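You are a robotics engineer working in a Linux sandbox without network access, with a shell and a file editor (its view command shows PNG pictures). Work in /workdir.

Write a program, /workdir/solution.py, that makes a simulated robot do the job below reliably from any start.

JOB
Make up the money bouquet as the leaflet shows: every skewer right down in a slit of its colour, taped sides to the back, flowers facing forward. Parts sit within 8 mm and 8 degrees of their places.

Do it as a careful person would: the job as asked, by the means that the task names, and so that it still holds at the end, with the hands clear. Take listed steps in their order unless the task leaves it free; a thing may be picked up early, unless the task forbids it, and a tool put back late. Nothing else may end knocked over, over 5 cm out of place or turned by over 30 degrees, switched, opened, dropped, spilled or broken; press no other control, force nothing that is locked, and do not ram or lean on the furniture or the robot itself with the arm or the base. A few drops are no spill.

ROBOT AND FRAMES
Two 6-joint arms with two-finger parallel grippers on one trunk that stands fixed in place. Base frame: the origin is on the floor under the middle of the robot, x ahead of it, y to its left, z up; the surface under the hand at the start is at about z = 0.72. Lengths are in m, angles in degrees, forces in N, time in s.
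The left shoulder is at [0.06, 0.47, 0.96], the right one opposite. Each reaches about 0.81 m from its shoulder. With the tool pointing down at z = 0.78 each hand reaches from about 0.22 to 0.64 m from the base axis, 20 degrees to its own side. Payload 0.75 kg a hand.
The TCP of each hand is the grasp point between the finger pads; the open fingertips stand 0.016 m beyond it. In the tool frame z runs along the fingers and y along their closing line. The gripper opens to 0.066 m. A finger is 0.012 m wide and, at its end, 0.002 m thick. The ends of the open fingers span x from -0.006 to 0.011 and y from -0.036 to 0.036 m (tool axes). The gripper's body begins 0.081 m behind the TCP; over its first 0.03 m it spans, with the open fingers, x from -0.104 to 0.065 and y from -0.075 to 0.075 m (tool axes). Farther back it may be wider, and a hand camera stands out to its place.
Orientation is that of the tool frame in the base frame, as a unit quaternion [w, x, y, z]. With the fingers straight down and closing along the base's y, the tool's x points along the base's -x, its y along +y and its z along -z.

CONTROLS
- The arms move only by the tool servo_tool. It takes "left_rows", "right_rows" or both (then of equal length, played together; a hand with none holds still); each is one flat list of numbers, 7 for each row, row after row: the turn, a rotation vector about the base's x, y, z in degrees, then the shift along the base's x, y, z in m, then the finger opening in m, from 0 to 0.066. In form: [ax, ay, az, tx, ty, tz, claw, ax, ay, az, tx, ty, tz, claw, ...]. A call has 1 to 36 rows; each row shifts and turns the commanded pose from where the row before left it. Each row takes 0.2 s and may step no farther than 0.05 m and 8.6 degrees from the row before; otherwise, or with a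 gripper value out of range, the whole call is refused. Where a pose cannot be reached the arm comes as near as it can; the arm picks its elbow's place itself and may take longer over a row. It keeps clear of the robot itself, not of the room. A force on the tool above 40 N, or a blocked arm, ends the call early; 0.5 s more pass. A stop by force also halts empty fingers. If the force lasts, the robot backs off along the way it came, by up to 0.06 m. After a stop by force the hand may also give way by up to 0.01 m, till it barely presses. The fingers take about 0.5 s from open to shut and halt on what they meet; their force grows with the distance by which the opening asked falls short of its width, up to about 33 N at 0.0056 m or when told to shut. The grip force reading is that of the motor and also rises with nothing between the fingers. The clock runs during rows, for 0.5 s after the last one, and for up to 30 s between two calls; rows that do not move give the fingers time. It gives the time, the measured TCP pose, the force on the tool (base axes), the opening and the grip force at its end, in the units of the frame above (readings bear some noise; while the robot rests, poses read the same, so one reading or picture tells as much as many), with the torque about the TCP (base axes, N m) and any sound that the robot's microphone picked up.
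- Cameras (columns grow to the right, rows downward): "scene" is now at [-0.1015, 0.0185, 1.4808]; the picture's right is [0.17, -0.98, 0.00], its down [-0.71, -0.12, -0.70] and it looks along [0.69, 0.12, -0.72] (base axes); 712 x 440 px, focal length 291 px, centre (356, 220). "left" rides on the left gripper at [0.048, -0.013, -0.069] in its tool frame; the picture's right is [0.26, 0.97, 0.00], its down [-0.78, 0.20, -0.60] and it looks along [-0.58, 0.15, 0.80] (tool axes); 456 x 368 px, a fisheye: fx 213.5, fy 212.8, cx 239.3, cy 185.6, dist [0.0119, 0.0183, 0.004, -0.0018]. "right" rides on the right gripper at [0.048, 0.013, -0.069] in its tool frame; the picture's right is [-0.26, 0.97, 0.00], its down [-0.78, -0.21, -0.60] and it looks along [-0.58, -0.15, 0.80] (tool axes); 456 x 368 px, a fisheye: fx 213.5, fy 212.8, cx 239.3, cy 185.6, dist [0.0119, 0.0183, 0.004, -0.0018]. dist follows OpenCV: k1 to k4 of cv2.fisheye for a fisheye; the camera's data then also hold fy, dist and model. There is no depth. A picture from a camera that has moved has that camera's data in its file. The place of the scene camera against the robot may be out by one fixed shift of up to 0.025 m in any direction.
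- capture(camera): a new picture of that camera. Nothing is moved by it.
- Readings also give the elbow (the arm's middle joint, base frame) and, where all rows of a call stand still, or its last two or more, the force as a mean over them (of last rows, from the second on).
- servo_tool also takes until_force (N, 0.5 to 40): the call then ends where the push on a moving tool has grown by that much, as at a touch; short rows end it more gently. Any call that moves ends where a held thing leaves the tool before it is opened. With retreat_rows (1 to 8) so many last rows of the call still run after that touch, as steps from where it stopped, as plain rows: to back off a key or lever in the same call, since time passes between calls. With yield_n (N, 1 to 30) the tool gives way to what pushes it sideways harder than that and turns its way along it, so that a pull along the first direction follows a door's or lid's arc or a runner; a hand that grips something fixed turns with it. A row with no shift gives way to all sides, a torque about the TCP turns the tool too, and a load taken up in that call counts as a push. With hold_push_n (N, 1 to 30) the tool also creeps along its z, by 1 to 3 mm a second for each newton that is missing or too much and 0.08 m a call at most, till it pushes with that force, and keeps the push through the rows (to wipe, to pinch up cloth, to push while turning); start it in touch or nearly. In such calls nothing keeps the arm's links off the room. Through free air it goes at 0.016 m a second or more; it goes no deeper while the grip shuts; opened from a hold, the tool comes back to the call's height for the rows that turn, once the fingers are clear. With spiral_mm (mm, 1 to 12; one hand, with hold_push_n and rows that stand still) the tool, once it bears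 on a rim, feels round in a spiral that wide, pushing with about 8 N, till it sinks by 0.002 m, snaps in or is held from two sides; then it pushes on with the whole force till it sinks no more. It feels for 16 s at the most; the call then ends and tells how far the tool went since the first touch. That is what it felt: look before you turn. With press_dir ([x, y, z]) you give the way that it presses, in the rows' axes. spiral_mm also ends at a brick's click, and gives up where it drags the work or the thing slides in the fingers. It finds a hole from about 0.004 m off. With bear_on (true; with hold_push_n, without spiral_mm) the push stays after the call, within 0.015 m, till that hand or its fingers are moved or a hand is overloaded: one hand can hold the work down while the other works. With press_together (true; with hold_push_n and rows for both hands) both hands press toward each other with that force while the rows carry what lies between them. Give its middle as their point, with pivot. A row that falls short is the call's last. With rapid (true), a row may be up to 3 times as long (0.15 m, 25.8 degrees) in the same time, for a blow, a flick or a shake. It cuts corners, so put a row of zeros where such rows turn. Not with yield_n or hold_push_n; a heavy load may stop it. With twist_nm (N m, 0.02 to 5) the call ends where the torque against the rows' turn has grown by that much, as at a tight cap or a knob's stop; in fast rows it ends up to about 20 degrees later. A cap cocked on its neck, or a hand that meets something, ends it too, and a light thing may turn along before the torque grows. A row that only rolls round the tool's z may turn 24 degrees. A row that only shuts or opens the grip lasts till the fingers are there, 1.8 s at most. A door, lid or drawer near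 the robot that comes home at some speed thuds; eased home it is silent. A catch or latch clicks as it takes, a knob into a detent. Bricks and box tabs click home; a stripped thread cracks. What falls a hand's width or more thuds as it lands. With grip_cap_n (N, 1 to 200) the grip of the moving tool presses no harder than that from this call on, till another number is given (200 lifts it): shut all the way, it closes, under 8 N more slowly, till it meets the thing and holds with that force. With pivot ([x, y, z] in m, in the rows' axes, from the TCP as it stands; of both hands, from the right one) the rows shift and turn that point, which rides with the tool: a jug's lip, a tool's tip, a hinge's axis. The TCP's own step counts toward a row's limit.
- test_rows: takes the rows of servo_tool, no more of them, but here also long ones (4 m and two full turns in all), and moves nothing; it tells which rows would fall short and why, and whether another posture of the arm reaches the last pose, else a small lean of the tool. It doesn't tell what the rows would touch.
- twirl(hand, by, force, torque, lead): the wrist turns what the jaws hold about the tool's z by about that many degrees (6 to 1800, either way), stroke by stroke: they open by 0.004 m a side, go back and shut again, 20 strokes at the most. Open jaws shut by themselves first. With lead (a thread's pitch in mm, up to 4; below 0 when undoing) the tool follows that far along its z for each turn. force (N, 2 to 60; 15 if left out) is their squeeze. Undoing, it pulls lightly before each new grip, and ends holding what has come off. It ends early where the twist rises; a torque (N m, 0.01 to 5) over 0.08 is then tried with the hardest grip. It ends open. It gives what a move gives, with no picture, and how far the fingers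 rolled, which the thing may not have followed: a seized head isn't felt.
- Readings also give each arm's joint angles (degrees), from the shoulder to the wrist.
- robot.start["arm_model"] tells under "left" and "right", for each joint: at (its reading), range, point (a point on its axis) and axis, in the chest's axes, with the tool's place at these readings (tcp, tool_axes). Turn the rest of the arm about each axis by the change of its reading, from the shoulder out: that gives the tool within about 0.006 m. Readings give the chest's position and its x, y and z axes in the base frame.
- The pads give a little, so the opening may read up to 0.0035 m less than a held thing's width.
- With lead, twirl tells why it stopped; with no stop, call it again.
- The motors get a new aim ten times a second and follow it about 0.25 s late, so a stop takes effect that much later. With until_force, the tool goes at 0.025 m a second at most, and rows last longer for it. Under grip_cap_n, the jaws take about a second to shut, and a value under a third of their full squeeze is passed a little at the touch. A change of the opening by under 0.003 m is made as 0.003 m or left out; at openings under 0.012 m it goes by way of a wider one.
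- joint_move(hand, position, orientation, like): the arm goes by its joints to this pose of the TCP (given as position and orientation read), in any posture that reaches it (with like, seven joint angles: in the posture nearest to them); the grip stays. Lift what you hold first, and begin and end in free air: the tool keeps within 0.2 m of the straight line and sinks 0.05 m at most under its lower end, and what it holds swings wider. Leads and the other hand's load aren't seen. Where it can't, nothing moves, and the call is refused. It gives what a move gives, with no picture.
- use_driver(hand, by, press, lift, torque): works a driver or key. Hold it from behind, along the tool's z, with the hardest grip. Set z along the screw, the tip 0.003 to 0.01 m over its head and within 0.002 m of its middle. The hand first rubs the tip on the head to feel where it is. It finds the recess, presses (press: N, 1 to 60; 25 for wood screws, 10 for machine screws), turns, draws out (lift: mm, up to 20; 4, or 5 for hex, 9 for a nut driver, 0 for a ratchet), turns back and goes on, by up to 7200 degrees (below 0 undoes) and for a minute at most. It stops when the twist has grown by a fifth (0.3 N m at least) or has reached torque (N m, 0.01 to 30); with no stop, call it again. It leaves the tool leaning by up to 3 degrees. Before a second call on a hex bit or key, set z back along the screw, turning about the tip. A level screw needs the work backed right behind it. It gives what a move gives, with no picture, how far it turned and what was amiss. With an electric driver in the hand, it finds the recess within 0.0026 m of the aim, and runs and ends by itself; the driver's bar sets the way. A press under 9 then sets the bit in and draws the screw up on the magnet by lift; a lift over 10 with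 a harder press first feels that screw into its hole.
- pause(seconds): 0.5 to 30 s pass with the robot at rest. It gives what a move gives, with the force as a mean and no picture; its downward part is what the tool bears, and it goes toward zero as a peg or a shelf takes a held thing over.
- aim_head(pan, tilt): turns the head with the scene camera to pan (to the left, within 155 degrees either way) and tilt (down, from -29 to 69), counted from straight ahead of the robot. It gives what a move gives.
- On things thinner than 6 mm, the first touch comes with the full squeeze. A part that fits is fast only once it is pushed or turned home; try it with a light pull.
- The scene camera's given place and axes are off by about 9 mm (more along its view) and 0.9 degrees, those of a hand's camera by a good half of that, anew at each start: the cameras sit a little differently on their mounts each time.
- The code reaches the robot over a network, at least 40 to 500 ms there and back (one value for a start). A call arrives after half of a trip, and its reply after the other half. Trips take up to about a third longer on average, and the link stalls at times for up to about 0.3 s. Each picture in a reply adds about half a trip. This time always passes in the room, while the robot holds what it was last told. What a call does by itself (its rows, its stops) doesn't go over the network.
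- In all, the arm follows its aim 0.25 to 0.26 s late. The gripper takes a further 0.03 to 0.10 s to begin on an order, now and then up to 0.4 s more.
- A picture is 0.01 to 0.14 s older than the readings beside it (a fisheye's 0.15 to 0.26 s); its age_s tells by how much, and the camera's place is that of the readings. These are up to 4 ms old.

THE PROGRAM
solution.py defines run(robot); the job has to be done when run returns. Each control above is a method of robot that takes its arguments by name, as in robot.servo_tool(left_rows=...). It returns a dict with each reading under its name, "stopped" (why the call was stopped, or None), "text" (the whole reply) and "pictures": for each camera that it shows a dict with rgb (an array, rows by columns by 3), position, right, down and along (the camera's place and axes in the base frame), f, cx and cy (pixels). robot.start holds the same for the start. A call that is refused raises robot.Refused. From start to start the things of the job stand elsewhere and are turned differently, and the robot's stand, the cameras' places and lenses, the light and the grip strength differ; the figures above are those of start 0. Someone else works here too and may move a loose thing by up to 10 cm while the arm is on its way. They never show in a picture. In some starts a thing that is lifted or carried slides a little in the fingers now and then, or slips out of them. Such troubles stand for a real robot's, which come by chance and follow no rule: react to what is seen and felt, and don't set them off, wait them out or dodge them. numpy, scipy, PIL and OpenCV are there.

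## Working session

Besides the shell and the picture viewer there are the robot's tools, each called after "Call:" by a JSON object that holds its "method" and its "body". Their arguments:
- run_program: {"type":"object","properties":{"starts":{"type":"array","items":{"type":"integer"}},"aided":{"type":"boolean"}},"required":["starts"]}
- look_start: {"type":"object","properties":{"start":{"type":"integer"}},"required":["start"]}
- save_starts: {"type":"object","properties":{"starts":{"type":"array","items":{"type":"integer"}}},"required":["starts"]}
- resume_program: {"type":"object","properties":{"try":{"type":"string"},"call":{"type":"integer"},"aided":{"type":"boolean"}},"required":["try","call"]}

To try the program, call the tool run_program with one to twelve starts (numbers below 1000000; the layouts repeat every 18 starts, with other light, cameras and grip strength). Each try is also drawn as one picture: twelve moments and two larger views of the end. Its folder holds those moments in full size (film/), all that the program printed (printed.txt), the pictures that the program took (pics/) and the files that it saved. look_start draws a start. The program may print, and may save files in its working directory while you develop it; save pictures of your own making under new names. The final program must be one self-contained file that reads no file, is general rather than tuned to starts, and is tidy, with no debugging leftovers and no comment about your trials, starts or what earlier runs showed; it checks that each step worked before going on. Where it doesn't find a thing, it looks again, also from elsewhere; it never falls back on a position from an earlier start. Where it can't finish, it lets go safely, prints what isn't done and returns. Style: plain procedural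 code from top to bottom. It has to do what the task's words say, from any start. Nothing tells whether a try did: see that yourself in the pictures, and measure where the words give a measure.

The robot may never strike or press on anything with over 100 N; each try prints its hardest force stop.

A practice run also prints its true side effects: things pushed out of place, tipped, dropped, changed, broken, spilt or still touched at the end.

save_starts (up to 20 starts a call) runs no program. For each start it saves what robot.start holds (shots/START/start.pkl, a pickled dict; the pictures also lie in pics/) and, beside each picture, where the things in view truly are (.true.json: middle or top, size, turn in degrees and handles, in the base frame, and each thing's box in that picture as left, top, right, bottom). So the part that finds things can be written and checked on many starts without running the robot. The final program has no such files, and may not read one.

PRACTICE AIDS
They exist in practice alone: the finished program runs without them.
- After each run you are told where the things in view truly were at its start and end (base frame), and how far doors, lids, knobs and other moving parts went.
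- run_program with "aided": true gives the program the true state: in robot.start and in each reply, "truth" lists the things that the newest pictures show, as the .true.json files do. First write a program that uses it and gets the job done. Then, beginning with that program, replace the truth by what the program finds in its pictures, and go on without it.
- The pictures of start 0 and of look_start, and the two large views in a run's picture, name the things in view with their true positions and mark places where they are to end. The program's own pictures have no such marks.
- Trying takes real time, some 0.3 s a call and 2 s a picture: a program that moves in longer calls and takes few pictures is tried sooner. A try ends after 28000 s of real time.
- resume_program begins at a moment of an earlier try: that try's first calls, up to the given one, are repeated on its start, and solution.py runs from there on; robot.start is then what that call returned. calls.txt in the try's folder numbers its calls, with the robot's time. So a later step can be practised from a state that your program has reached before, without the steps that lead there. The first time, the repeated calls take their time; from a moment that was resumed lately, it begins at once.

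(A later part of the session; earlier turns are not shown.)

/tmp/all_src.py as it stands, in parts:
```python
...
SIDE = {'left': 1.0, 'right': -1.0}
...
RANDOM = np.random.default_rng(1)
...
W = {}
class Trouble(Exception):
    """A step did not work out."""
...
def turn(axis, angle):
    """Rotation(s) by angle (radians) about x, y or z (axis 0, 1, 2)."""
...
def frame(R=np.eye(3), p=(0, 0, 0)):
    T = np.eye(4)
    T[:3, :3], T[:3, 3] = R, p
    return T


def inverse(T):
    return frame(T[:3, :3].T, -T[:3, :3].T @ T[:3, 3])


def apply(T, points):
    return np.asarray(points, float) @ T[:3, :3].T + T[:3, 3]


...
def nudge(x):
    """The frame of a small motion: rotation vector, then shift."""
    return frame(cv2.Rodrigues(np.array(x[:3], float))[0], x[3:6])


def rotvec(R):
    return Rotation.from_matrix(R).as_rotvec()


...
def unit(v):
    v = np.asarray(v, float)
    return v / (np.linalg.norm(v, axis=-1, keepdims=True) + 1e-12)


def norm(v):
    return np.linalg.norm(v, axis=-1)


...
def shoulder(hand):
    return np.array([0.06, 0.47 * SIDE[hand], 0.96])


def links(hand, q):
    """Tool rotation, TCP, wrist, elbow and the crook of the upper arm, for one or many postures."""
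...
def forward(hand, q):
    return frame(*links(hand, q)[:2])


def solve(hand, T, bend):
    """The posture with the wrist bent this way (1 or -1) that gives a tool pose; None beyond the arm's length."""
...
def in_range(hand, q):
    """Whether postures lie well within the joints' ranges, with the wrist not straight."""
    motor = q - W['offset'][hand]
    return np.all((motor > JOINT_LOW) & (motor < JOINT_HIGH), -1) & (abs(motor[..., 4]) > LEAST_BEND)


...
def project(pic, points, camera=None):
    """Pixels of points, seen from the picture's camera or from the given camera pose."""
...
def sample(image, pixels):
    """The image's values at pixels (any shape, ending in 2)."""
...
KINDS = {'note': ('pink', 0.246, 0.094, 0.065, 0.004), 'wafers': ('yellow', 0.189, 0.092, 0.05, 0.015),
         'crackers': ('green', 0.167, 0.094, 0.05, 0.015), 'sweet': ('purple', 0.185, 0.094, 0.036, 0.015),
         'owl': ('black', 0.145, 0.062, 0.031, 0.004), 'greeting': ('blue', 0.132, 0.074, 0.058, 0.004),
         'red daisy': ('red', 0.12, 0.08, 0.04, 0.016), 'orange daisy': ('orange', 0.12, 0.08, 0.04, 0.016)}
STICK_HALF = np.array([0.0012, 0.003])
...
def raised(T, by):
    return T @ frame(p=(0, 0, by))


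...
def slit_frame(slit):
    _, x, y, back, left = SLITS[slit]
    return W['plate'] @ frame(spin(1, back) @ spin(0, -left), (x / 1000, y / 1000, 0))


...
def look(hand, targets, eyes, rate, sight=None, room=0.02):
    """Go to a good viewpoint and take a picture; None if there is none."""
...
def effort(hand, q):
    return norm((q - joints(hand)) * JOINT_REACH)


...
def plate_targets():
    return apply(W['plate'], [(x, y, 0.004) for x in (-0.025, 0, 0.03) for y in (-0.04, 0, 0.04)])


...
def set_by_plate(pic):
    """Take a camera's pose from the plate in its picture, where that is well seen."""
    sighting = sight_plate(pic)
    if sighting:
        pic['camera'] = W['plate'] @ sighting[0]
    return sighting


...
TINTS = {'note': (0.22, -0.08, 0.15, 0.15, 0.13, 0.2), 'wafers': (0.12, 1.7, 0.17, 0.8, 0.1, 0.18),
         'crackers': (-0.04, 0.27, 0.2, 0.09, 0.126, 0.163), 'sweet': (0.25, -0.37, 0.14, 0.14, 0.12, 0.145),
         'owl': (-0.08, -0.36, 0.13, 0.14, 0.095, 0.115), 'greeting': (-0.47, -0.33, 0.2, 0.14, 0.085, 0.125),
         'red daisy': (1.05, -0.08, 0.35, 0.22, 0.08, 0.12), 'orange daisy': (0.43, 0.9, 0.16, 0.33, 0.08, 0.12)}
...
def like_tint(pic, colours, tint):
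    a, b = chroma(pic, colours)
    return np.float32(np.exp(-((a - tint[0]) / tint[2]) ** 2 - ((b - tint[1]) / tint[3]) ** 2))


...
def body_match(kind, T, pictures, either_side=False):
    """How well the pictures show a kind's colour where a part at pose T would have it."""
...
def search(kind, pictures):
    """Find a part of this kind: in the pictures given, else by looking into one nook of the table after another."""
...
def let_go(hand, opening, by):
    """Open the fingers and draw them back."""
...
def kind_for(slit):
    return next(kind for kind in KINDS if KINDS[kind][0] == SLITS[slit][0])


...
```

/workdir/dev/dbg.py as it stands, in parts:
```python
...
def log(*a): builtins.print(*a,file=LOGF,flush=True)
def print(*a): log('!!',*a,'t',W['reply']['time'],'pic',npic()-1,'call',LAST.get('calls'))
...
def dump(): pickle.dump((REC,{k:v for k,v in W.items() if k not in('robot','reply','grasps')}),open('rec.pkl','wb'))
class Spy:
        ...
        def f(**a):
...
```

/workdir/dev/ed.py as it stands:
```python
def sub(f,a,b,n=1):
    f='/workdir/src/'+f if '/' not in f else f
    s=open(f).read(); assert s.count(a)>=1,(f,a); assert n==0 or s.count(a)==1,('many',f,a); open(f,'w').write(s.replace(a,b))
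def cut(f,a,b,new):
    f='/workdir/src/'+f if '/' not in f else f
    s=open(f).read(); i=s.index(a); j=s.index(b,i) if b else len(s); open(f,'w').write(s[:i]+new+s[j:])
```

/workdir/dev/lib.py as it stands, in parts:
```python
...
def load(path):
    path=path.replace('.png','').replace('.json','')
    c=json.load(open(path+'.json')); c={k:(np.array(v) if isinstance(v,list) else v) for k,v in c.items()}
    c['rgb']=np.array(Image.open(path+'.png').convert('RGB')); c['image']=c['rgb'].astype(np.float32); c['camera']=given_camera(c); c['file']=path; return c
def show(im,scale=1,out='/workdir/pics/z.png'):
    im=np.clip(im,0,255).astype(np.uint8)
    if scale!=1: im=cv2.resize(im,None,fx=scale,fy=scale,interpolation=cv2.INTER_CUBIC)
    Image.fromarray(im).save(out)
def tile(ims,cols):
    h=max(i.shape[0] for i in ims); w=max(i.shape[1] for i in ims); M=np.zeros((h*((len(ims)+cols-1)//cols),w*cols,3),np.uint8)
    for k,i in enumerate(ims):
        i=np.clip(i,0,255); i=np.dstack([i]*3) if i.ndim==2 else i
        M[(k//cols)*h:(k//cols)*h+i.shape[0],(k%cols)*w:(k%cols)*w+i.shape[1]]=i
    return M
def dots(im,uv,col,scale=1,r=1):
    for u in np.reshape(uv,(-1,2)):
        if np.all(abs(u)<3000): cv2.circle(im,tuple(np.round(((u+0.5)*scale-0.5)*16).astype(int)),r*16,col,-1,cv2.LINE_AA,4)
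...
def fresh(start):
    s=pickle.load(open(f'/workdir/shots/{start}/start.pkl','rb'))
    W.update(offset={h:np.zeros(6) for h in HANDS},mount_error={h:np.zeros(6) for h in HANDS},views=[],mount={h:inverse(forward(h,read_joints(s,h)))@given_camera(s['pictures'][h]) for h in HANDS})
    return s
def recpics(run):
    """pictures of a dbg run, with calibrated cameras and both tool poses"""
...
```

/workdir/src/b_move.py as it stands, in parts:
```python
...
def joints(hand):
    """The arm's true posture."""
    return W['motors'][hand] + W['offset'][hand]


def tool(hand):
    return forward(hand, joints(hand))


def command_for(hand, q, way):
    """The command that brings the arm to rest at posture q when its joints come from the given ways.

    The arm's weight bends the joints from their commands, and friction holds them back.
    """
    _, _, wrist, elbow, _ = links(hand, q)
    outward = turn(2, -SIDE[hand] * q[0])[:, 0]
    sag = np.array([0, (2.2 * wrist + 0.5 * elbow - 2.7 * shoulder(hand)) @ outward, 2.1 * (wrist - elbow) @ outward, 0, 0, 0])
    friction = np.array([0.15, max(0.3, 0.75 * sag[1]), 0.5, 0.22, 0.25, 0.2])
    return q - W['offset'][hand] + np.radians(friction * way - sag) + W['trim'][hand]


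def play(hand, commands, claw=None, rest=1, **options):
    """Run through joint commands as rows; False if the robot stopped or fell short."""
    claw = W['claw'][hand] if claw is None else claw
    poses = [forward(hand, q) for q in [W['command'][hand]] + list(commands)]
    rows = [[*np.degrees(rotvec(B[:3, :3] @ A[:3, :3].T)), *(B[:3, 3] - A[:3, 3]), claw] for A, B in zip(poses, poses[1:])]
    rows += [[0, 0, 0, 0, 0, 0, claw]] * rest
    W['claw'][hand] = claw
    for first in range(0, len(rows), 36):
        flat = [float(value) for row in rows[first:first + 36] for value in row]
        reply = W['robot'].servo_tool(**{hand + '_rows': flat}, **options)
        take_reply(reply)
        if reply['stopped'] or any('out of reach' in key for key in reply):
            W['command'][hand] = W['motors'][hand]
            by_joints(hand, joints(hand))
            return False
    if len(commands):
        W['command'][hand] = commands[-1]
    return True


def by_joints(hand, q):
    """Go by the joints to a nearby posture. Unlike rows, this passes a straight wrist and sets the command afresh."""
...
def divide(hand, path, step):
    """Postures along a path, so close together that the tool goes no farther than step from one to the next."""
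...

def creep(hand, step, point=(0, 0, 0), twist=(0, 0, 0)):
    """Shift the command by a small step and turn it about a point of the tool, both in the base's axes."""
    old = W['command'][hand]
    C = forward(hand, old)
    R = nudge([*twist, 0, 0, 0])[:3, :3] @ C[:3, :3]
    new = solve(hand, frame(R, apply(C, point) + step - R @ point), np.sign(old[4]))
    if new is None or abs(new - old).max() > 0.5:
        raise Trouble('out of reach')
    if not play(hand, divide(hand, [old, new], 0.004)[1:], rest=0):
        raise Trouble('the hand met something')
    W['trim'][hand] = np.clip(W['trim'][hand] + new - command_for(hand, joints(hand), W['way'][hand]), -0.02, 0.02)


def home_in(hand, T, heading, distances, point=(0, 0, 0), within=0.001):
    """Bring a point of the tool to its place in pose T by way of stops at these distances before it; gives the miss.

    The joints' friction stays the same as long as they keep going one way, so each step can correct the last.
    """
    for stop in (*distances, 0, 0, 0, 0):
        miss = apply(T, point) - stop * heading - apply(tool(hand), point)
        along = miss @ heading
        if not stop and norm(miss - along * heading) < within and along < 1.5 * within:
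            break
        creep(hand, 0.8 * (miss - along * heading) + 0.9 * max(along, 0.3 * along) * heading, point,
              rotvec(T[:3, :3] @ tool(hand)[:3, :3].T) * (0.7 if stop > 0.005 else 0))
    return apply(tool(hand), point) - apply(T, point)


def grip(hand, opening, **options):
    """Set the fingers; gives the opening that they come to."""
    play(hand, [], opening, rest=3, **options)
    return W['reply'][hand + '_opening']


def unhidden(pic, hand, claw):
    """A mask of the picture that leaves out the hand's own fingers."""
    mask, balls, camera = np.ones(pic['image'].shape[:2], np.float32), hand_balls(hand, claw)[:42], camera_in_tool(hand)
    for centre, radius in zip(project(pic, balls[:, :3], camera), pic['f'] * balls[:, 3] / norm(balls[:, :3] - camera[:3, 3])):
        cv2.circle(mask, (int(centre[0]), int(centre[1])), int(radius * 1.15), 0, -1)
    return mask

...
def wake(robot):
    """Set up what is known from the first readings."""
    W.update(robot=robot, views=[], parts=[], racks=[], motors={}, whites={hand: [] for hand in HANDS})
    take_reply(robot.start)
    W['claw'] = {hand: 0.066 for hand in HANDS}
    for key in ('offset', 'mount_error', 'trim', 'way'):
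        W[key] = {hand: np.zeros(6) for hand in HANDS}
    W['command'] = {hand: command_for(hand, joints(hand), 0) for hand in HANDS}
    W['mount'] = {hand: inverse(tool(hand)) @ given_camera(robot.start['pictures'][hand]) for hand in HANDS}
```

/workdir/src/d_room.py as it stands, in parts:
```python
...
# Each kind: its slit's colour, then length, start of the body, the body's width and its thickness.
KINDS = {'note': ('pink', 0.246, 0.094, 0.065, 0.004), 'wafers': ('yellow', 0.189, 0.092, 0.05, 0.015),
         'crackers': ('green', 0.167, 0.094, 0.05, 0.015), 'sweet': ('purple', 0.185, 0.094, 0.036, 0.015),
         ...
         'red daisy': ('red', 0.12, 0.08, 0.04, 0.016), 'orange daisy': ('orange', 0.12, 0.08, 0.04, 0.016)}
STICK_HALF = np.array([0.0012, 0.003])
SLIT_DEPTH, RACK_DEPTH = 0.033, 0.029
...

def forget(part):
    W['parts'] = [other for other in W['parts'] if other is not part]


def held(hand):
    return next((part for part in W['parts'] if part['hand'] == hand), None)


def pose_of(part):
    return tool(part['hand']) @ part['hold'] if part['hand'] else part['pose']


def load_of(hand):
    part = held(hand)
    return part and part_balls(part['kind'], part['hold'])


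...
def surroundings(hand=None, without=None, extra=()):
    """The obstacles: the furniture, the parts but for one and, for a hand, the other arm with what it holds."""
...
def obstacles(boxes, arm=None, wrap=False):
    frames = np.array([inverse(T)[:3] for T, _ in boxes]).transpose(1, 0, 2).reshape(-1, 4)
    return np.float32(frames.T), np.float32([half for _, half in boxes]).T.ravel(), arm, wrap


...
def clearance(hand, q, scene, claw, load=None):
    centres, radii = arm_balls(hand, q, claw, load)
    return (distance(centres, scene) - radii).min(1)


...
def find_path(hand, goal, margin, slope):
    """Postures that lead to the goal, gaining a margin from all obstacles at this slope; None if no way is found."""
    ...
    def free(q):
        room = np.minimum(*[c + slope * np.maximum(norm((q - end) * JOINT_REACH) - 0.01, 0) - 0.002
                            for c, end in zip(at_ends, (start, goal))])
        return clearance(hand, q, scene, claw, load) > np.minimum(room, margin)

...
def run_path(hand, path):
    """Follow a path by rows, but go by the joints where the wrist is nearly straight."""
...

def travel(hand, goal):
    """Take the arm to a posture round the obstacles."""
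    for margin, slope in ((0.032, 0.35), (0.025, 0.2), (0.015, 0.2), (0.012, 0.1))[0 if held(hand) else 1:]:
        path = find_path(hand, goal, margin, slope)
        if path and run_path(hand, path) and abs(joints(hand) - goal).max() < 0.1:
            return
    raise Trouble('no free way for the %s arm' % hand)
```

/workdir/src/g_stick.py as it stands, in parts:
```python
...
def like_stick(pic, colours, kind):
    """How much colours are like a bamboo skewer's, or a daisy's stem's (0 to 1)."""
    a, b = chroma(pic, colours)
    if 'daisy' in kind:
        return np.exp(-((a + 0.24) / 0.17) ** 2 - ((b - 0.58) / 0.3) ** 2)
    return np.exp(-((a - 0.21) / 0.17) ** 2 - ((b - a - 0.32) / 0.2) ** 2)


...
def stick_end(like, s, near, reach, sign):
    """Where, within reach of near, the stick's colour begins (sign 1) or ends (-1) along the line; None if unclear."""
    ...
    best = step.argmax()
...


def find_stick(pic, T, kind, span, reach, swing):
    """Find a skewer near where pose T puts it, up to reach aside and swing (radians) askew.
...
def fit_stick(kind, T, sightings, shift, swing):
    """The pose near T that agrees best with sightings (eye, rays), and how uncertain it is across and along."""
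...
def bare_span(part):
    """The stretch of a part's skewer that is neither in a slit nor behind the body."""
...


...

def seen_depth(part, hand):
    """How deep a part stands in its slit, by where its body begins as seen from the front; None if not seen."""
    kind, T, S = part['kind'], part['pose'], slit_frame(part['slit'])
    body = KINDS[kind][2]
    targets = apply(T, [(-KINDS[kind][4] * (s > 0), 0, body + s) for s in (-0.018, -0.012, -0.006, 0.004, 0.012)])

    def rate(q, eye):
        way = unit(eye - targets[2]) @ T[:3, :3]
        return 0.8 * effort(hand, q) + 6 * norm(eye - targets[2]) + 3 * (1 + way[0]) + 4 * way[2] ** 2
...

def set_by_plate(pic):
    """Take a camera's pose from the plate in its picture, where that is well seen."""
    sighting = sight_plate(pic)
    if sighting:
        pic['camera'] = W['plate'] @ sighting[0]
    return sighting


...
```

```bash
cd /workdir && grep -h "CHECK" runs/026_start6/log.txt | tail -4; grep -h "STOPPED" runs/026*/log.txt | cut -c1-260; grep -h REFUSED runs/026*/log.txt | cut -c1-330 | sort | uniq -c
cat > /tmp/foot.py <<'E'
import pickle,glob,numpy as np
np.set_printoptions(precision=1,suppress=True)
for run in sorted(glob.glob('/workdir/runs/026*')):
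    REC,w=pickle.load(open(run+'/rec.pkl','rb')); f0=None; out=[]; last=None; k=0
    for r in REC:
        if r[0]=='pic':
            for t in r[4]['truth'] or []:
                if t['name'].startswith('wrapped'):
                    c=np.array(t['centre'])*1000; f0=c if f0 is None else f0
                    s=(tuple(np.round(c-f0)),t['tilt'],t['yaw'])
                    if s!=last: out.append('%d:%s t%d y%d'%(k,','.join('%d'%x for x in s[0]),s[1],s[2])); last=s
            k+=1
    print(run[-7:],len(out),' | '.join(out[:6]),'...',' | '.join(out[-4:]))
E
python3 /tmp/foot.py
```

```text
CHECK 1125 slit 9 t 2245.8 real 1911 cpu 119 pic 167
CHECK 1217 slit 10 t 2400.5 real 2097 cpu 125 pic 180
CHECK 1268 slit 11 t 2512.5 real 2174 cpu 136 pic 198
CHECK 1355 end t 2700.0 real 2413 cpu 149 pic 211
STOPPED 1488.7 servo_tool stopped in row 5 (right hand): the held thing left the tool; the commanded pose is now the measured one [] call 621
STOPPED 1494.2 servo_tool stopped in row 4 (right hand): the held thing left the tool; the commanded pose is now the measured one [] call 623
STOPPED 1921.0 servo_tool stopped in row 6 (left hand): the force on the tool passed its limit at 44 N (the readings are from after the stop); the commanded pose is now the measured one [] call 796
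STOPPED 1370.4 servo_tool stopped in row 9 (left hand): the force on the tool passed its limit at 40 N (the readings are from after the stop); the commanded pose is now the measured one [] call 640
STOPPED 2231.5 servo_tool stopped in row 7 (right hand): the held thing left the tool; the commanded pose is now the measured one [] call 1067
STOPPED 2236.9 servo_tool stopped in row 11 (right hand): the held thing left the tool; the commanded pose is now the measured one [] call 1069
     12 REFUSED joint_move it found no way there; nothing moved
_start0 18 0:0,0,0 t0 y-90 | 47:0,-1,0 t0 y-91 | 48:1,0,0 t0 y-90 | 49:0,1,0 t0 y-90 | 50:1,1,0 t0 y-90 | 58:0,0,0 t0 y-90 ... 198:1,1,0 t0 y-90 | 199:-11,1,8 t5 y-90 | 205:1,1,0 t0 y-90 | 207:0,0,0 t0 y-90
_start1 51 1:0,0,0 t0 y-90 | 40:1,0,0 t0 y-90 | 42:1,1,0 t0 y-90 | 50:1,0,0 t0 y-90 | 51:1,1,0 t0 y-90 | 52:0,0,0 t0 y-90 ... 198:0,0,0 t0 y-90 | 199:1,1,0 t0 y-90 | 201:0,0,0 t0 y-90 | 212:1,1,0 t0 y-90
_start2 26 0:0,0,0 t0 y-90 | 43:1,0,0 t0 y-90 | 53:1,1,0 t0 y-90 | 59:0,0,0 t0 y-90 | 88:1,1,0 t0 y-89 | 91:-11,1,7 t5 y-90 ... 179:13,1,-7 t18 y-89 | 192:8,1,-5 t16 y-89 | 213:10,0,-5 t15 y-90 | 214:15,1,-4 t14 y-89
_start3 13 0:0,0,0 t0 y-90 | 40:0,1,0 t0 y-90 | 42:-1,1,0 t0 y-90 | 51:0,0,0 t0 y-91 | 57:0,1,0 t0 y-90 | 59:-1,1,0 t0 y-90 ... 70:0,1,0 t0 y-90 | 78:-1,1,0 t0 y-90 | 90:-1,0,0 t0 y-90 | 126:0,0,0 t0 y-90
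_start6 28 1:0,0,0 t0 y-90 | 45:1,0,0 t0 y-90 | 48:0,0,0 t0 y-90 | 65:1,-1,0 t0 y-91 | 66:0,1,0 t0 y-90 | 70:0,0,0 t0 y-90 ... 165:0,1,0 t0 y-90 | 176:0,0,0 t0 y-90 | 206:1,0,0 t0 y-90 | 209:1,1,0 t0 y-90
_start7 25 1:0,0,0 t0 y-90 | 54:1,1,0 t0 y-89 | 55:1,1,0 t0 y-90 | 56:0,1,0 t0 y-90 | 59:0,1,0 t0 y-89 | 62:0,1,0 t0 y-90 ... 289:1,0,0 t0 y-90 | 297:0,0,0 t0 y-90 | 302:0,1,0 t0 y-90 | 321:0,1,0 t0 y-89
```

```bash
cd /workdir && cat > /tmp/e1.py <<'E'
exec(open('/workdir/dev/ed.py').read())
# ---- b_move
cut('b_move.py','def command_for(','def play(','''def drag(hand, q):
    """By how much the arm's weight bends the joints from their commands, and by how much friction holds them back."""
    _, _, wrist, elbow, _ = links(hand, q)
    outward = turn(2, -SIDE[hand] * q[0])[:, 0]
    sag = np.array([0, (2.2 * wrist + 0.5 * elbow - 2.7 * shoulder(hand)) @ outward, 2.1 * (wrist - elbow) @ outward, 0, 0, 0])
    return np.radians(sag), np.radians([0.15, max(0.3, 0.75 * sag[1]), 0.5, 0.22, 0.25, 0.2])


def command_for(hand, q, way):
    """The command that brings the arm to rest at posture q when its joints come from the given ways."""
    sag, friction = drag(hand, q)
    return q - W['offset'][hand] + friction * way - sag + W['trim'][hand]


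''')
sub('b_move.py','''            by_joints(hand, joints(hand))
            return False
''','''            by_joints(hand, joints(hand))
            if 'left the tool' in (reply['stopped'] or '') and held(hand):
                lose(held(hand))
            return False
''')
cut('b_move.py','def creep(','def grip(','''def creep(hand, step, point=(0, 0, 0), twist=(0, 0, 0)):
    """Shift the command by a small step and turn it about a point of the tool, both in the base's axes."""
    old, way = W['command'][hand], W['way'][hand]
    C = forward(hand, old)
    R = nudge([*twist, 0, 0, 0])[:3, :3] @ C[:3, :3]
    new = solve(hand, frame(R, apply(C, point) + step - R @ point), np.sign(old[4]))
    if new is None or abs(new - old).max() > 0.5:
        raise Trouble('out of reach')
    if abs(new[1] - old[1]) > 0.0008:
        # The shoulder follows a change of direction only once the command has crossed its friction.
        back = np.sign(new[1] - old[1]) - way[1]
        new[1] += 0.85 * back * drag(hand, new)[1][1]
        way[1] += back
    if not play(hand, divide(hand, [old, new], 0.005)[1:], rest=0):
        raise Trouble('the hand met something')


def home_in(hand, T, heading, distances, point=(0, 0, 0), within=0.001):
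    """Bring a point of the tool to its place in pose T by way of stops at these distances before it; gives the miss.

    The joints' friction stays the same as long as they keep going one way, so each step can correct the last.
    """
    for stop in (*distances, 0, 0, 0, 0):
        miss = apply(T, point) - stop * heading - apply(tool(hand), point)
        along = miss @ heading
        if not stop and norm(miss - along * heading) < within and along < 1.5 * within:
            break
        creep(hand, 0.8 * (miss - along * heading) + 0.9 * max(along, 0.3 * along) * heading, point,
              rotvec(T[:3, :3] @ tool(hand)[:3, :3].T) * (0.7 if stop > 0.003 else 0))
    note_trim(hand)
    return apply(tool(hand), point) - apply(T, point)


def note_trim(hand):
    """Take the command as the right one for where the arm now stands free."""
    error = W['command'][hand] - command_for(hand, joints(hand), W['way'][hand])
    W['trim'][hand] = np.clip(W['trim'][hand] + error, -0.02, 0.02)


''')
sub('b_move.py',"W.update(robot=robot, views=[], parts=[], racks=[],","W.update(robot=robot, views=[], parts=[], racks=[], last_seen={},")
# ---- d_room
cut('d_room.py',"KINDS = {","STICK_HALF",'''KINDS = {'note': ('pink', 0.246, 0.094, 0.065, 0.004), 'wafers': ('yellow', 0.189, 0.09, 0.05, 0.015),
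         'crackers': ('green', 0.167, 0.09, 0.05, 0.015), 'sweet': ('purple', 0.185, 0.09, 0.036, 0.015),
         'owl': ('black', 0.145, 0.06, 0.031, 0.004), 'greeting': ('blue', 0.132, 0.074, 0.058, 0.004),
         'red daisy': ('red', 0.12, 0.08, 0.04, 0.016), 'orange daisy': ('orange', 0.12, 0.08, 0.04, 0.016)}
''')
sub('d_room.py','''def forget(part):
''','''def forget(part):
    W['last_seen'][part['kind']] = apply(pose_of(part), (0, 0, 0.09))
''')
sub('d_room.py','''def held(hand):''','''def lose(part):
    """Note that a part has left the fingers: it stays in the slit that it stood in, or else it has fallen."""
    hand = part['hand']
    part.update(pose=pose_of(part), hand=None)
    if not part['sunk']:
        forget(part)
    let_go(hand, part['grasp']['claw'], 0.03 * bool(part['sunk']))
    raise Trouble('it has slipped out of the fingers')


def held(hand):''')
cut('d_room.py','def travel(',None,'''def step_aside(hand):
    """Go to some nearby posture with more room, from which another way may be found."""
    start, scene, claw, load = joints(hand), surroundings(hand), W['reply'][hand + '_opening'], load_of(hand)
    options = start + RANDOM.normal(size=(300, 6)) * (0.2, 0.2, 0.2, 0.6, 0.4, 0.6)
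    options = options[in_range(hand, options) & (options[:, 4] * start[4] > 0) & (links(hand, options)[1][:, 0] > 0.22)]
    for q in options[np.argsort(-np.minimum(clearance(hand, options, scene, claw, load), 0.06))][:4] if len(options) else ():
        path = find_path(hand, q, 0.02, 0.15)
        if path:
            run_path(hand, path)
            return


def travel(hand, goal):
    """Take the arm to a posture round the obstacles."""
    margins = ((0.032, 0.35), (0.025, 0.2), (0.018, 0.2), (0.015, 0.15), (0.012, 0.1))[0 if held(hand) else 1:]
    for attempt in range(3):
        for margin, slope in margins[attempt:]:
            path = find_path(hand, goal, margin, slope)
            if path:
                if run_path(hand, path) and abs(joints(hand) - goal).max() < 0.1:
                    return
                break
        step_aside(hand)
    raise Trouble('no free way for the %s arm' % hand)
''')
E
python3 /tmp/e1.py; cat dev/zoom.py dev/dv.py | cut -c1-260; grep -h "depth" runs/026*/log.txt | wc -l
```

```text
"""zoom.py RUN slit half i j k..: crops round a slit"""
exec(open('/workdir/dev/lib.py').read())
P=recpics(sys.argv[1]); slit=int(sys.argv[2]); half=int(sys.argv[3]); ims=[]; sc=300//(2*half)
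run=glob.glob(f'/workdir/runs/{sys.argv[1]}*')[0]; REC,w=pickle.load(open(run+'/rec.pkl','rb')); cams={r[1]:r[2] for r in REC if r[0]=='find'}
for i in map(int,sys.argv[4:]):
    p=P[i]; p['camera']=cams.get(i,p['camera']); e=p['extra']; W['plate']=e['plate']; S=slit_frame(slit); c=project(p,apply(S,(0,0,0.008))).round().astype(int)
    im=big(p,sc); im=np.ascontiguousarray((255*(im/255)**0.75).astype(np.uint8)); dots(im,project(p,S[:3,3]),(255,255,255),sc)
    for q in e['parts'] or []:
        if q['hand']: dots(im,project(p,apply(p['tools'][q['hand']]@q['hold'],[(0,0,s) for s in np.arange(0,0.05,0.01)])),(255,0,0),sc)
    im=np.pad(im,((half*sc,)*2,(half*sc,)*2,(0,0)))[c[1]*sc:(c[1]+2*half)*sc,c[0]*sc:(c[0]+2*half)*sc].copy()
    cv2.putText(im,'%d %s'%(i,np.round(apply(inverse(S),p['camera'][:3,3])*1000).astype(int)),(3,16),0,0.5,(255,255,0)); ims.append(im)
show(tile(ims,min(len(ims),6)))
"""dv.py RUN kind half i j..: crops round the true place of a part"""
exec(open('/workdir/dev/lib.py').read())
P=recpics(sys.argv[1]); kind=sys.argv[2]; half=int(sys.argv[3]); tp=[q for q in true_parts(P) if q['kind'].startswith(kind)][0]; ims=[]; sc=240/(2*half)
for i in map(int,sys.argv[4:]):
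    p=P[i]; c=project(p,apply(tp['pose'],(0,0,0.07))).round().astype(int); c=np.clip(c,0,(455,367))
    im=np.pad(p['rgb'],((half,)*2,(half,)*2,(0,0)))[c[1]:c[1]+2*half,c[0]:c[0]+2*half]; im=cv2.resize(im,None,fx=sc,fy=sc,interpolation=cv2.INTER_CUBIC)
    im=np.ascontiguousarray((255*(im/255)**0.75).astype(np.uint8))
    cv2.putText(im,'%d %s'%(i,np.round((p['camera'][:3,3]-tp['pose'][:3,3])*1000).astype(int)),(3,16),0,0.5,(255,255,0)); ims.append(im)
show(tile(ims,min(len(ims),6)),out=os.environ.get('OUT','/workdir/pics/z.png'))
64
```

```bash
cd /workdir && diff -rq src bak/026/src; grep -n "def drag\|def note_trim\|def lose\|def step_aside\|last_seen" src/*.py; python3 -c "
exec(open('dev/lib.py').read()); print('ok')"; grep -h "  depth" runs/026*/log.txt | head -3
```

```text
Files src/b_move.py and bak/026/src/b_move.py differ
Files src/d_room.py and bak/026/src/d_room.py differ
src/b_move.py:23:def drag(hand, q):
src/b_move.py:156:def note_trim(hand):
src/b_move.py:191:    W.update(robot=robot, views=[], parts=[], racks=[], last_seen={}, motors={}, whites={hand: [] for hand in HANDS})
src/d_room.py:79:    W['last_seen'][part['kind']] = apply(pose_of(part), (0, 0, 0.09))
src/d_room.py:83:def lose(part):
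src/d_room.py:221:def step_aside(hand):
ok
  depth l 32.9 pic 42 rot [ 0.5 -0.1] tip [ 0.   0.2 -0. ] sd 3.0 3.0 2 TRUE [ -1.5  -0.6 -32.9] tilt 13/14
  depth l 32.4 pic 50 rot [-0.  0.] tip [ 0.1  0.5 -0. ] sd 3.0 3.0 2 TRUE [  2.    2.3 -32.8] tilt 20/20
  depth r 33.0 pic 60 rot [ 0.3 -0. ] tip [-0.  -0.1 -0. ] sd 3.0 3.0 2 TRUE [  1.7  -0.6 -33.3] tilt 20/20
```

```bash
cd /workdir && cat > dev/dp.py <<'E'
"""collect the depth pictures of runs: (pic, kind, slit, true depth, plate, whites)"""
exec(open('/workdir/dev/lib.py').read())
import re
def depth_cases(*pats):
    out=[]
    for run in sorted(sum([glob.glob(f'/workdir/runs/{p}*') for p in pats],[])):
        P=recpics(run.split('/')[-1]); slit=-1
        for l in open(run+'/log.txt'):
            w=l.split()
            if w[:1]==['CHECK'] and w[2]=='slit': slit=int(w[3])
            m=w[:1]==['depth'] and re.search(r'pic (\d+).*TRUE \[(.*?)\]',l)
            if m and int(m[1])<len(P):
                p=P[int(m[1])]; W['plate']=p['extra']['plate']; set_by_plate(p)
                part=next((q for q in p['extra']['parts'] if q['slit']==slit),None)
                if part: out.append(dict(pic=p,slit=slit,kind=kind_for(slit),true=np.array(m[2].split(),float)/1000,plate=W['plate'],whites=W['whites'],part=part,tag=run[-8:].replace('_start',':')+' #'+m[1],was=w[2]))
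    return out
E
cat > /tmp/a.py <<'E'
exec(open('/workdir/dev/dp.py').read())
C=depth_cases('026'); pickle.dump(C,open('/tmp/depth_cases.pkl','wb'))
ims=[]
for kind in ('wafers','crackers','sweet','owl','greeting'):
    for c in [c for c in C if c['kind']==kind and 0.015<-c['true'][2]<0.036][:4]:
        W['plate']=c['plate']; T=raised(slit_frame(c['slit']),c['true'][2]); p=c['pic']
        Y,Z=np.meshgrid(np.arange(0.035,-0.035,-0.0005),np.arange(0.19,0.02,-0.0005))
        im=sample(p['image'],project(p,apply(T,np.dstack([0*Y-0.001,Y,Z])))); im=np.ascontiguousarray((255*(np.clip(im,0,255)/255)**0.75).astype(np.uint8))
        for s in (0.06,0.08,0.09,0.1,0.12,0.14,0.16): v=int((0.19-s)/0.0005); cv2.line(im,(0,v),(14,v),(255,255,0),1); cv2.putText(im,'%d'%(s*1000),(15,v+4),0,0.35,(255,255,0))
        e=unit(apply(inverse(T),p['camera'][:3,3])-(0,0,KINDS[kind][2]))
        cv2.putText(im,c['tag'][2:]+' el%d'%np.degrees(np.arcsin(e[2])),(2,335),0,0.4,(255,255,255)); ims.append(im)
show(tile(ims,10))
E
python3 /tmp/a.py
```

```text
(no output)
```

View /workdir/pics/z.png

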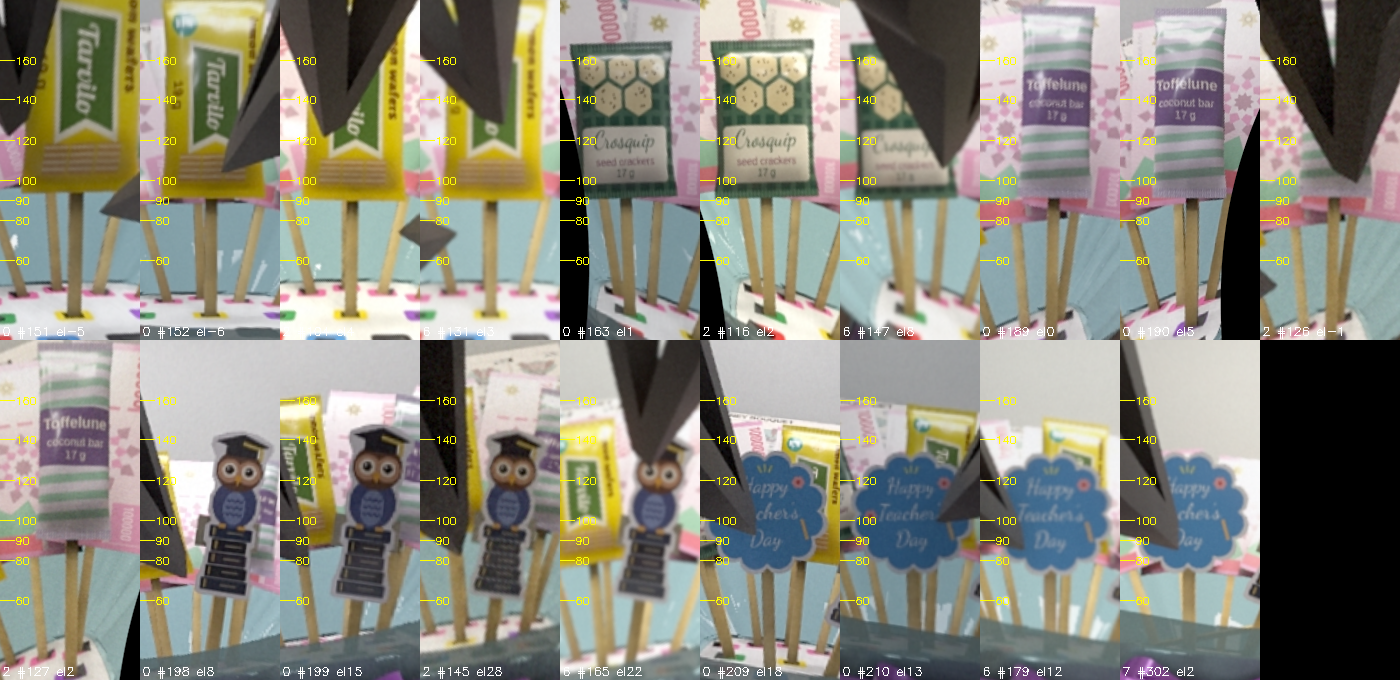

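```bash
cd /workdir && cat > /tmp/e2.py <<'E'
exec(open('/workdir/dev/ed.py').read())
cut('g_stick.py','def seen_depth(','def set_by_plate(','''def body_begins(pic, kind, T):
    """Where along the skewer, seen from the front, the body begins; None if that is not seen."""
    body, thickness = KINDS[kind][2], KINDS[kind][4]
    s = np.arange(body - 0.045, body + 0.065, 0.0006)
    if 'daisy' in kind:
        head = apply(T, np.stack(np.broadcast_arrays(-thickness / 2, np.linspace(-0.016, 0.016, 9), s[:, None]), -1))
        like = like_tint(pic, sample(pic['image'], project(pic, head)), TINTS[kind]).mean(1)
        like = ndimage.uniform_filter1d(np.minimum(like, like.max() / 2), 68)
        return s[like > 0.97 * like.max()].mean() - 0.02 if like.max() > 0.05 else None
    line = apply(T, np.stack(np.broadcast_arrays(-STICK_HALF[0], np.array([-0.001, 0, 0.001]), s[:, None]), -1))
    like = like_stick(pic, sample(pic['image'], project(pic, line)), kind).mean(1)
    for at in s[(s > body - 0.03) & (s < body + 0.025)][::4]:
        end = stick_end(like, s, at, 0.0035, -1)
        if end is not None and abs(end - at) < 0.0025:
            eye = apply(inverse(T), pic['camera'][:3, 3])
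            return end - (eye[2] - end) / eye[0] * (thickness / 2 - 2 * STICK_HALF[0])
    return None


def depth_in(pic, part):
    """How deep a picture from the front shows a part to stand in its slit; None if it does not show it there."""
    kind, S = part['kind'], slit_frame(part['slit'])
    set_by_plate(pic)
    T = raised(S, -part['sunk'])
    ways = find_stick(pic, T, kind, bare_span(part), 0.005, 0.12)
    if not ways:
        return None
    T = fit_stick(kind, T, [(pic['camera'][:3, 3], ways)], 0.003, 0.05)[0]
    begin = body_begins(pic, kind, T)
    if begin is None:
        return None
    T = raised(T, begin - KINDS[kind][2])
    if not runs_into(part['slit'], T) or body_match(kind, T, [pic]) < 0.06:
        return None
    part['pose'] = T
    return -apply(inverse(S), T[:3, 3])[2]


def runs_into(slit, T):
    """Whether a skewer at pose T is in line with a slit."""
    T = inverse(slit_frame(slit)) @ T
    return (abs(T[:2, 3] - T[:2, 2] * T[2, 3] / T[2, 2]) < (0.004, 0.0045)).all() and T[2, 2] > np.cos(np.radians(9))


def seen_depth(part, hand, earlier):
    """Look from the front, away from earlier places of the eye, how deep a part stands in its slit."""
    kind, T = part['kind'], part['pose']
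    targets = apply(T, [(-KINDS[kind][4] * (s > 0), 0, KINDS[kind][2] + s) for s in (-0.018, -0.01, -0.003, 0.004, 0.02, 0.04)])

    def rate(q, eye):
        way = unit(eye - targets[2]) @ T[:3, :3]
        return (0.8 * effort(hand, q) + 6 * norm(eye - targets[2]) + 3 * (1 + way[0]) + 4 * (way[2] - 0.1) ** 2
                + sum(max(1 - norm(eye - other) / 0.06, 0) for other in earlier))

    eyes = targets[2] + unit(RANDOM.normal(size=(350, 3)) * 0.4 - T[:3, 0]) * RANDOM.uniform(0.12, 0.24, (350, 1))
    pic = look(hand, np.vstack([targets, targets, plate_targets()[1::2]]), eyes, rate, surroundings(hand, without=part))
    if pic is None:
        return None
    earlier.append(pic['camera'][:3, 3])
    return depth_in(pic, part)


''')
E
python3 /tmp/e2.py; cat > /tmp/b.py <<'E'
exec(open('/workdir/dev/lib.py').read())
C=pickle.load(open('/tmp/depth_cases.pkl','rb')); fresh(0)
rows={}
for c in C:
    W['plate']=c['plate']; W['whites']=c['whites']; part=dict(c['part']); s0=part['sunk']; d=depth_in(c['pic'],part); t=-c['true'][2]
    bm=body_match(c['kind'],part['pose'],[c['pic']])
    rows.setdefault(c['kind'],[]).append('%s%s/%.0f(b%.2f)'%('' if d is not None and abs(d-t)<0.0025 else '['+c['tag']+' k%.0f]'%(s0*1000),'None' if d is None else '%.1f'%((d-t)*1000),t*1000,bm))
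for k in rows: print(k,*rows[k])
E
python3 /tmp/b.py
```

```text
note -0.2/33(b0.46) -0.6/33(b0.38) -0.5/33(b0.46) [6:0 #69 k32]None/34(b0.00) -1.0/33(b0.47) [6:1 #42 k25]None/33(b0.00) [6:1 #201 k23]None/33(b0.00) -0.7/33(b0.28) 0.5/33(b0.47) -0.4/33(b0.39) -0.2/33(b0.34) -0.9/33(b0.47) [6:2 #91 k23]3.4/29(b0.41) 0.4/33(b0.43) -1.3/23(b0.42) -0.8/33(b0.42) -0.7/33(b0.37) -1.1/33(b0.45) -0.3/33(b0.41) 0.4/28(b0.42) [6:6 #48 k30]None/33(b0.00) -0.6/33(b0.28) -0.2/33(b0.46) 0.4/33(b0.24) 0.2/33(b0.27) -0.5/28(b0.39) [6:7 #69 k33]None/33(b0.00) [6:7 #77 k32]None/34(b0.00) [6:7 #87 k29]None/33(b0.00) -1.2/33(b0.27) [6:7 #106 k33]None/46(b0.04) [6:7 #107 k33]None/46(b0.09) [6:7 #108 k33]None/46(b0.03)
wafers -2.0/26(b0.20) 1.0/32(b0.17) 2.2/32(b0.17) 2.1/32(b0.26) 2.2/32(b0.17) 0.3/32(b0.17) [6:7 #201 k17]None/150(b0.01) [6:7 #202 k26]None/150(b0.01) [6:7 #203 k28]None/150(b0.01)
crackers -0.6/33(b0.23) -0.8/33(b0.27) -0.1/33(b0.29)
sweet 0.4/20(b0.33) -0.6/28(b0.36) [6:2 #126 k26]None/19(b0.00) 1.1/22(b0.33) 0.2/33(b0.29) [6:6 #157 k27]None/42(b0.01) [6:7 #254 k29]None/17(b0.00) [6:7 #255 k26]4.7/33(b0.30)
owl -1.4/22(b0.32) 0.7/31(b0.29) -0.5/34(b0.32) 0.7/23(b0.32) [6:6 #166 k33]None/34(b0.00) [6:7 #268 k13]None/34(b0.01) -0.6/34(b0.20)
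greeting -0.5/21(b0.37) -0.2/33(b0.36) 0.8/33(b0.54) -0.9/33(b0.47)
```

```bash
cd /workdir && cat > /tmp/b2.py <<'E'
exec(open('/workdir/dev/lib.py').read())
C=pickle.load(open('/tmp/depth_cases.pkl','rb')); fresh(0); ims=[]
for c in C:
    W['plate']=c['plate']; W['whites']=c['whites']; part=dict(c['part']); d=depth_in(c['pic'],part); t=-c['true'][2]; p=c['pic']; kind=c['kind']
    if t<0.036 and (d is None or abs(d-t)>0.0025):
        T=raised(slit_frame(c['slit']),-c['part']['sunk']); ways=find_stick(p,T,kind,bare_span(c['part']),0.005,0.12); b=None
        if ways: T=fit_stick(kind,T,[(p['camera'][:3,3],ways)],0.003,0.05)[0]; b=body_begins(p,kind,T)
        print(c['tag'],kind,bool(ways),b,runs_into(c['slit'],T),c['true'])
        im=np.ascontiguousarray(p['rgb'].copy()); dots(im,project(p,apply(T,[(0,0,s) for s in (0.033,KINDS[kind][2],TINTS[kind][4],TINTS[kind][5])])),(255,0,0),1,2); cv2.putText(im,c['tag'],(5,20),0,0.7,(255,255,0),2); ims.append(cv2.resize(im,None,fx=0.6,fy=0.6,interpolation=cv2.INTER_AREA))
show(tile(ims,5))
E
python3 /tmp/b2.py
```

```text
6:0 #69 note True 0.09337386157513226 True [ 0.    0.   -0.03]
6:1 #42 note True 0.08624215878046469 True [-0.    0.   -0.03]
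6:1 #201 note True 0.08492299679811859 True [ 0.    0.   -0.03]
6:2 #91 note True 0.08432495597620387 True [-0.01  0.   -0.03]
6:2 #126 sweet True 0.0976873326783473 True [ 0.   -0.   -0.02]
6:6 #48 note True 0.09098791066997523 True [-0.    0.   -0.03]
6:6 #166 owl True 0.058668536013073834 True [ 0.   -0.   -0.03]
6:7 #69 note True 0.09460378709125986 True [-0.    0.   -0.03]
6:7 #77 note True 0.09337603825626707 True [ 0.    0.   -0.03]
6:7 #87 note True 0.08976870167863868 True [ 0.   -0.   -0.03]
6:7 #254 sweet True 0.09627897415729403 True [-0.01  0.   -0.02]
6:7 #255 sweet True 0.07848408130973722 True [ 0.   -0.   -0.03]
6:7 #268 owl False None True [ 0.   -0.01 -0.03]
```

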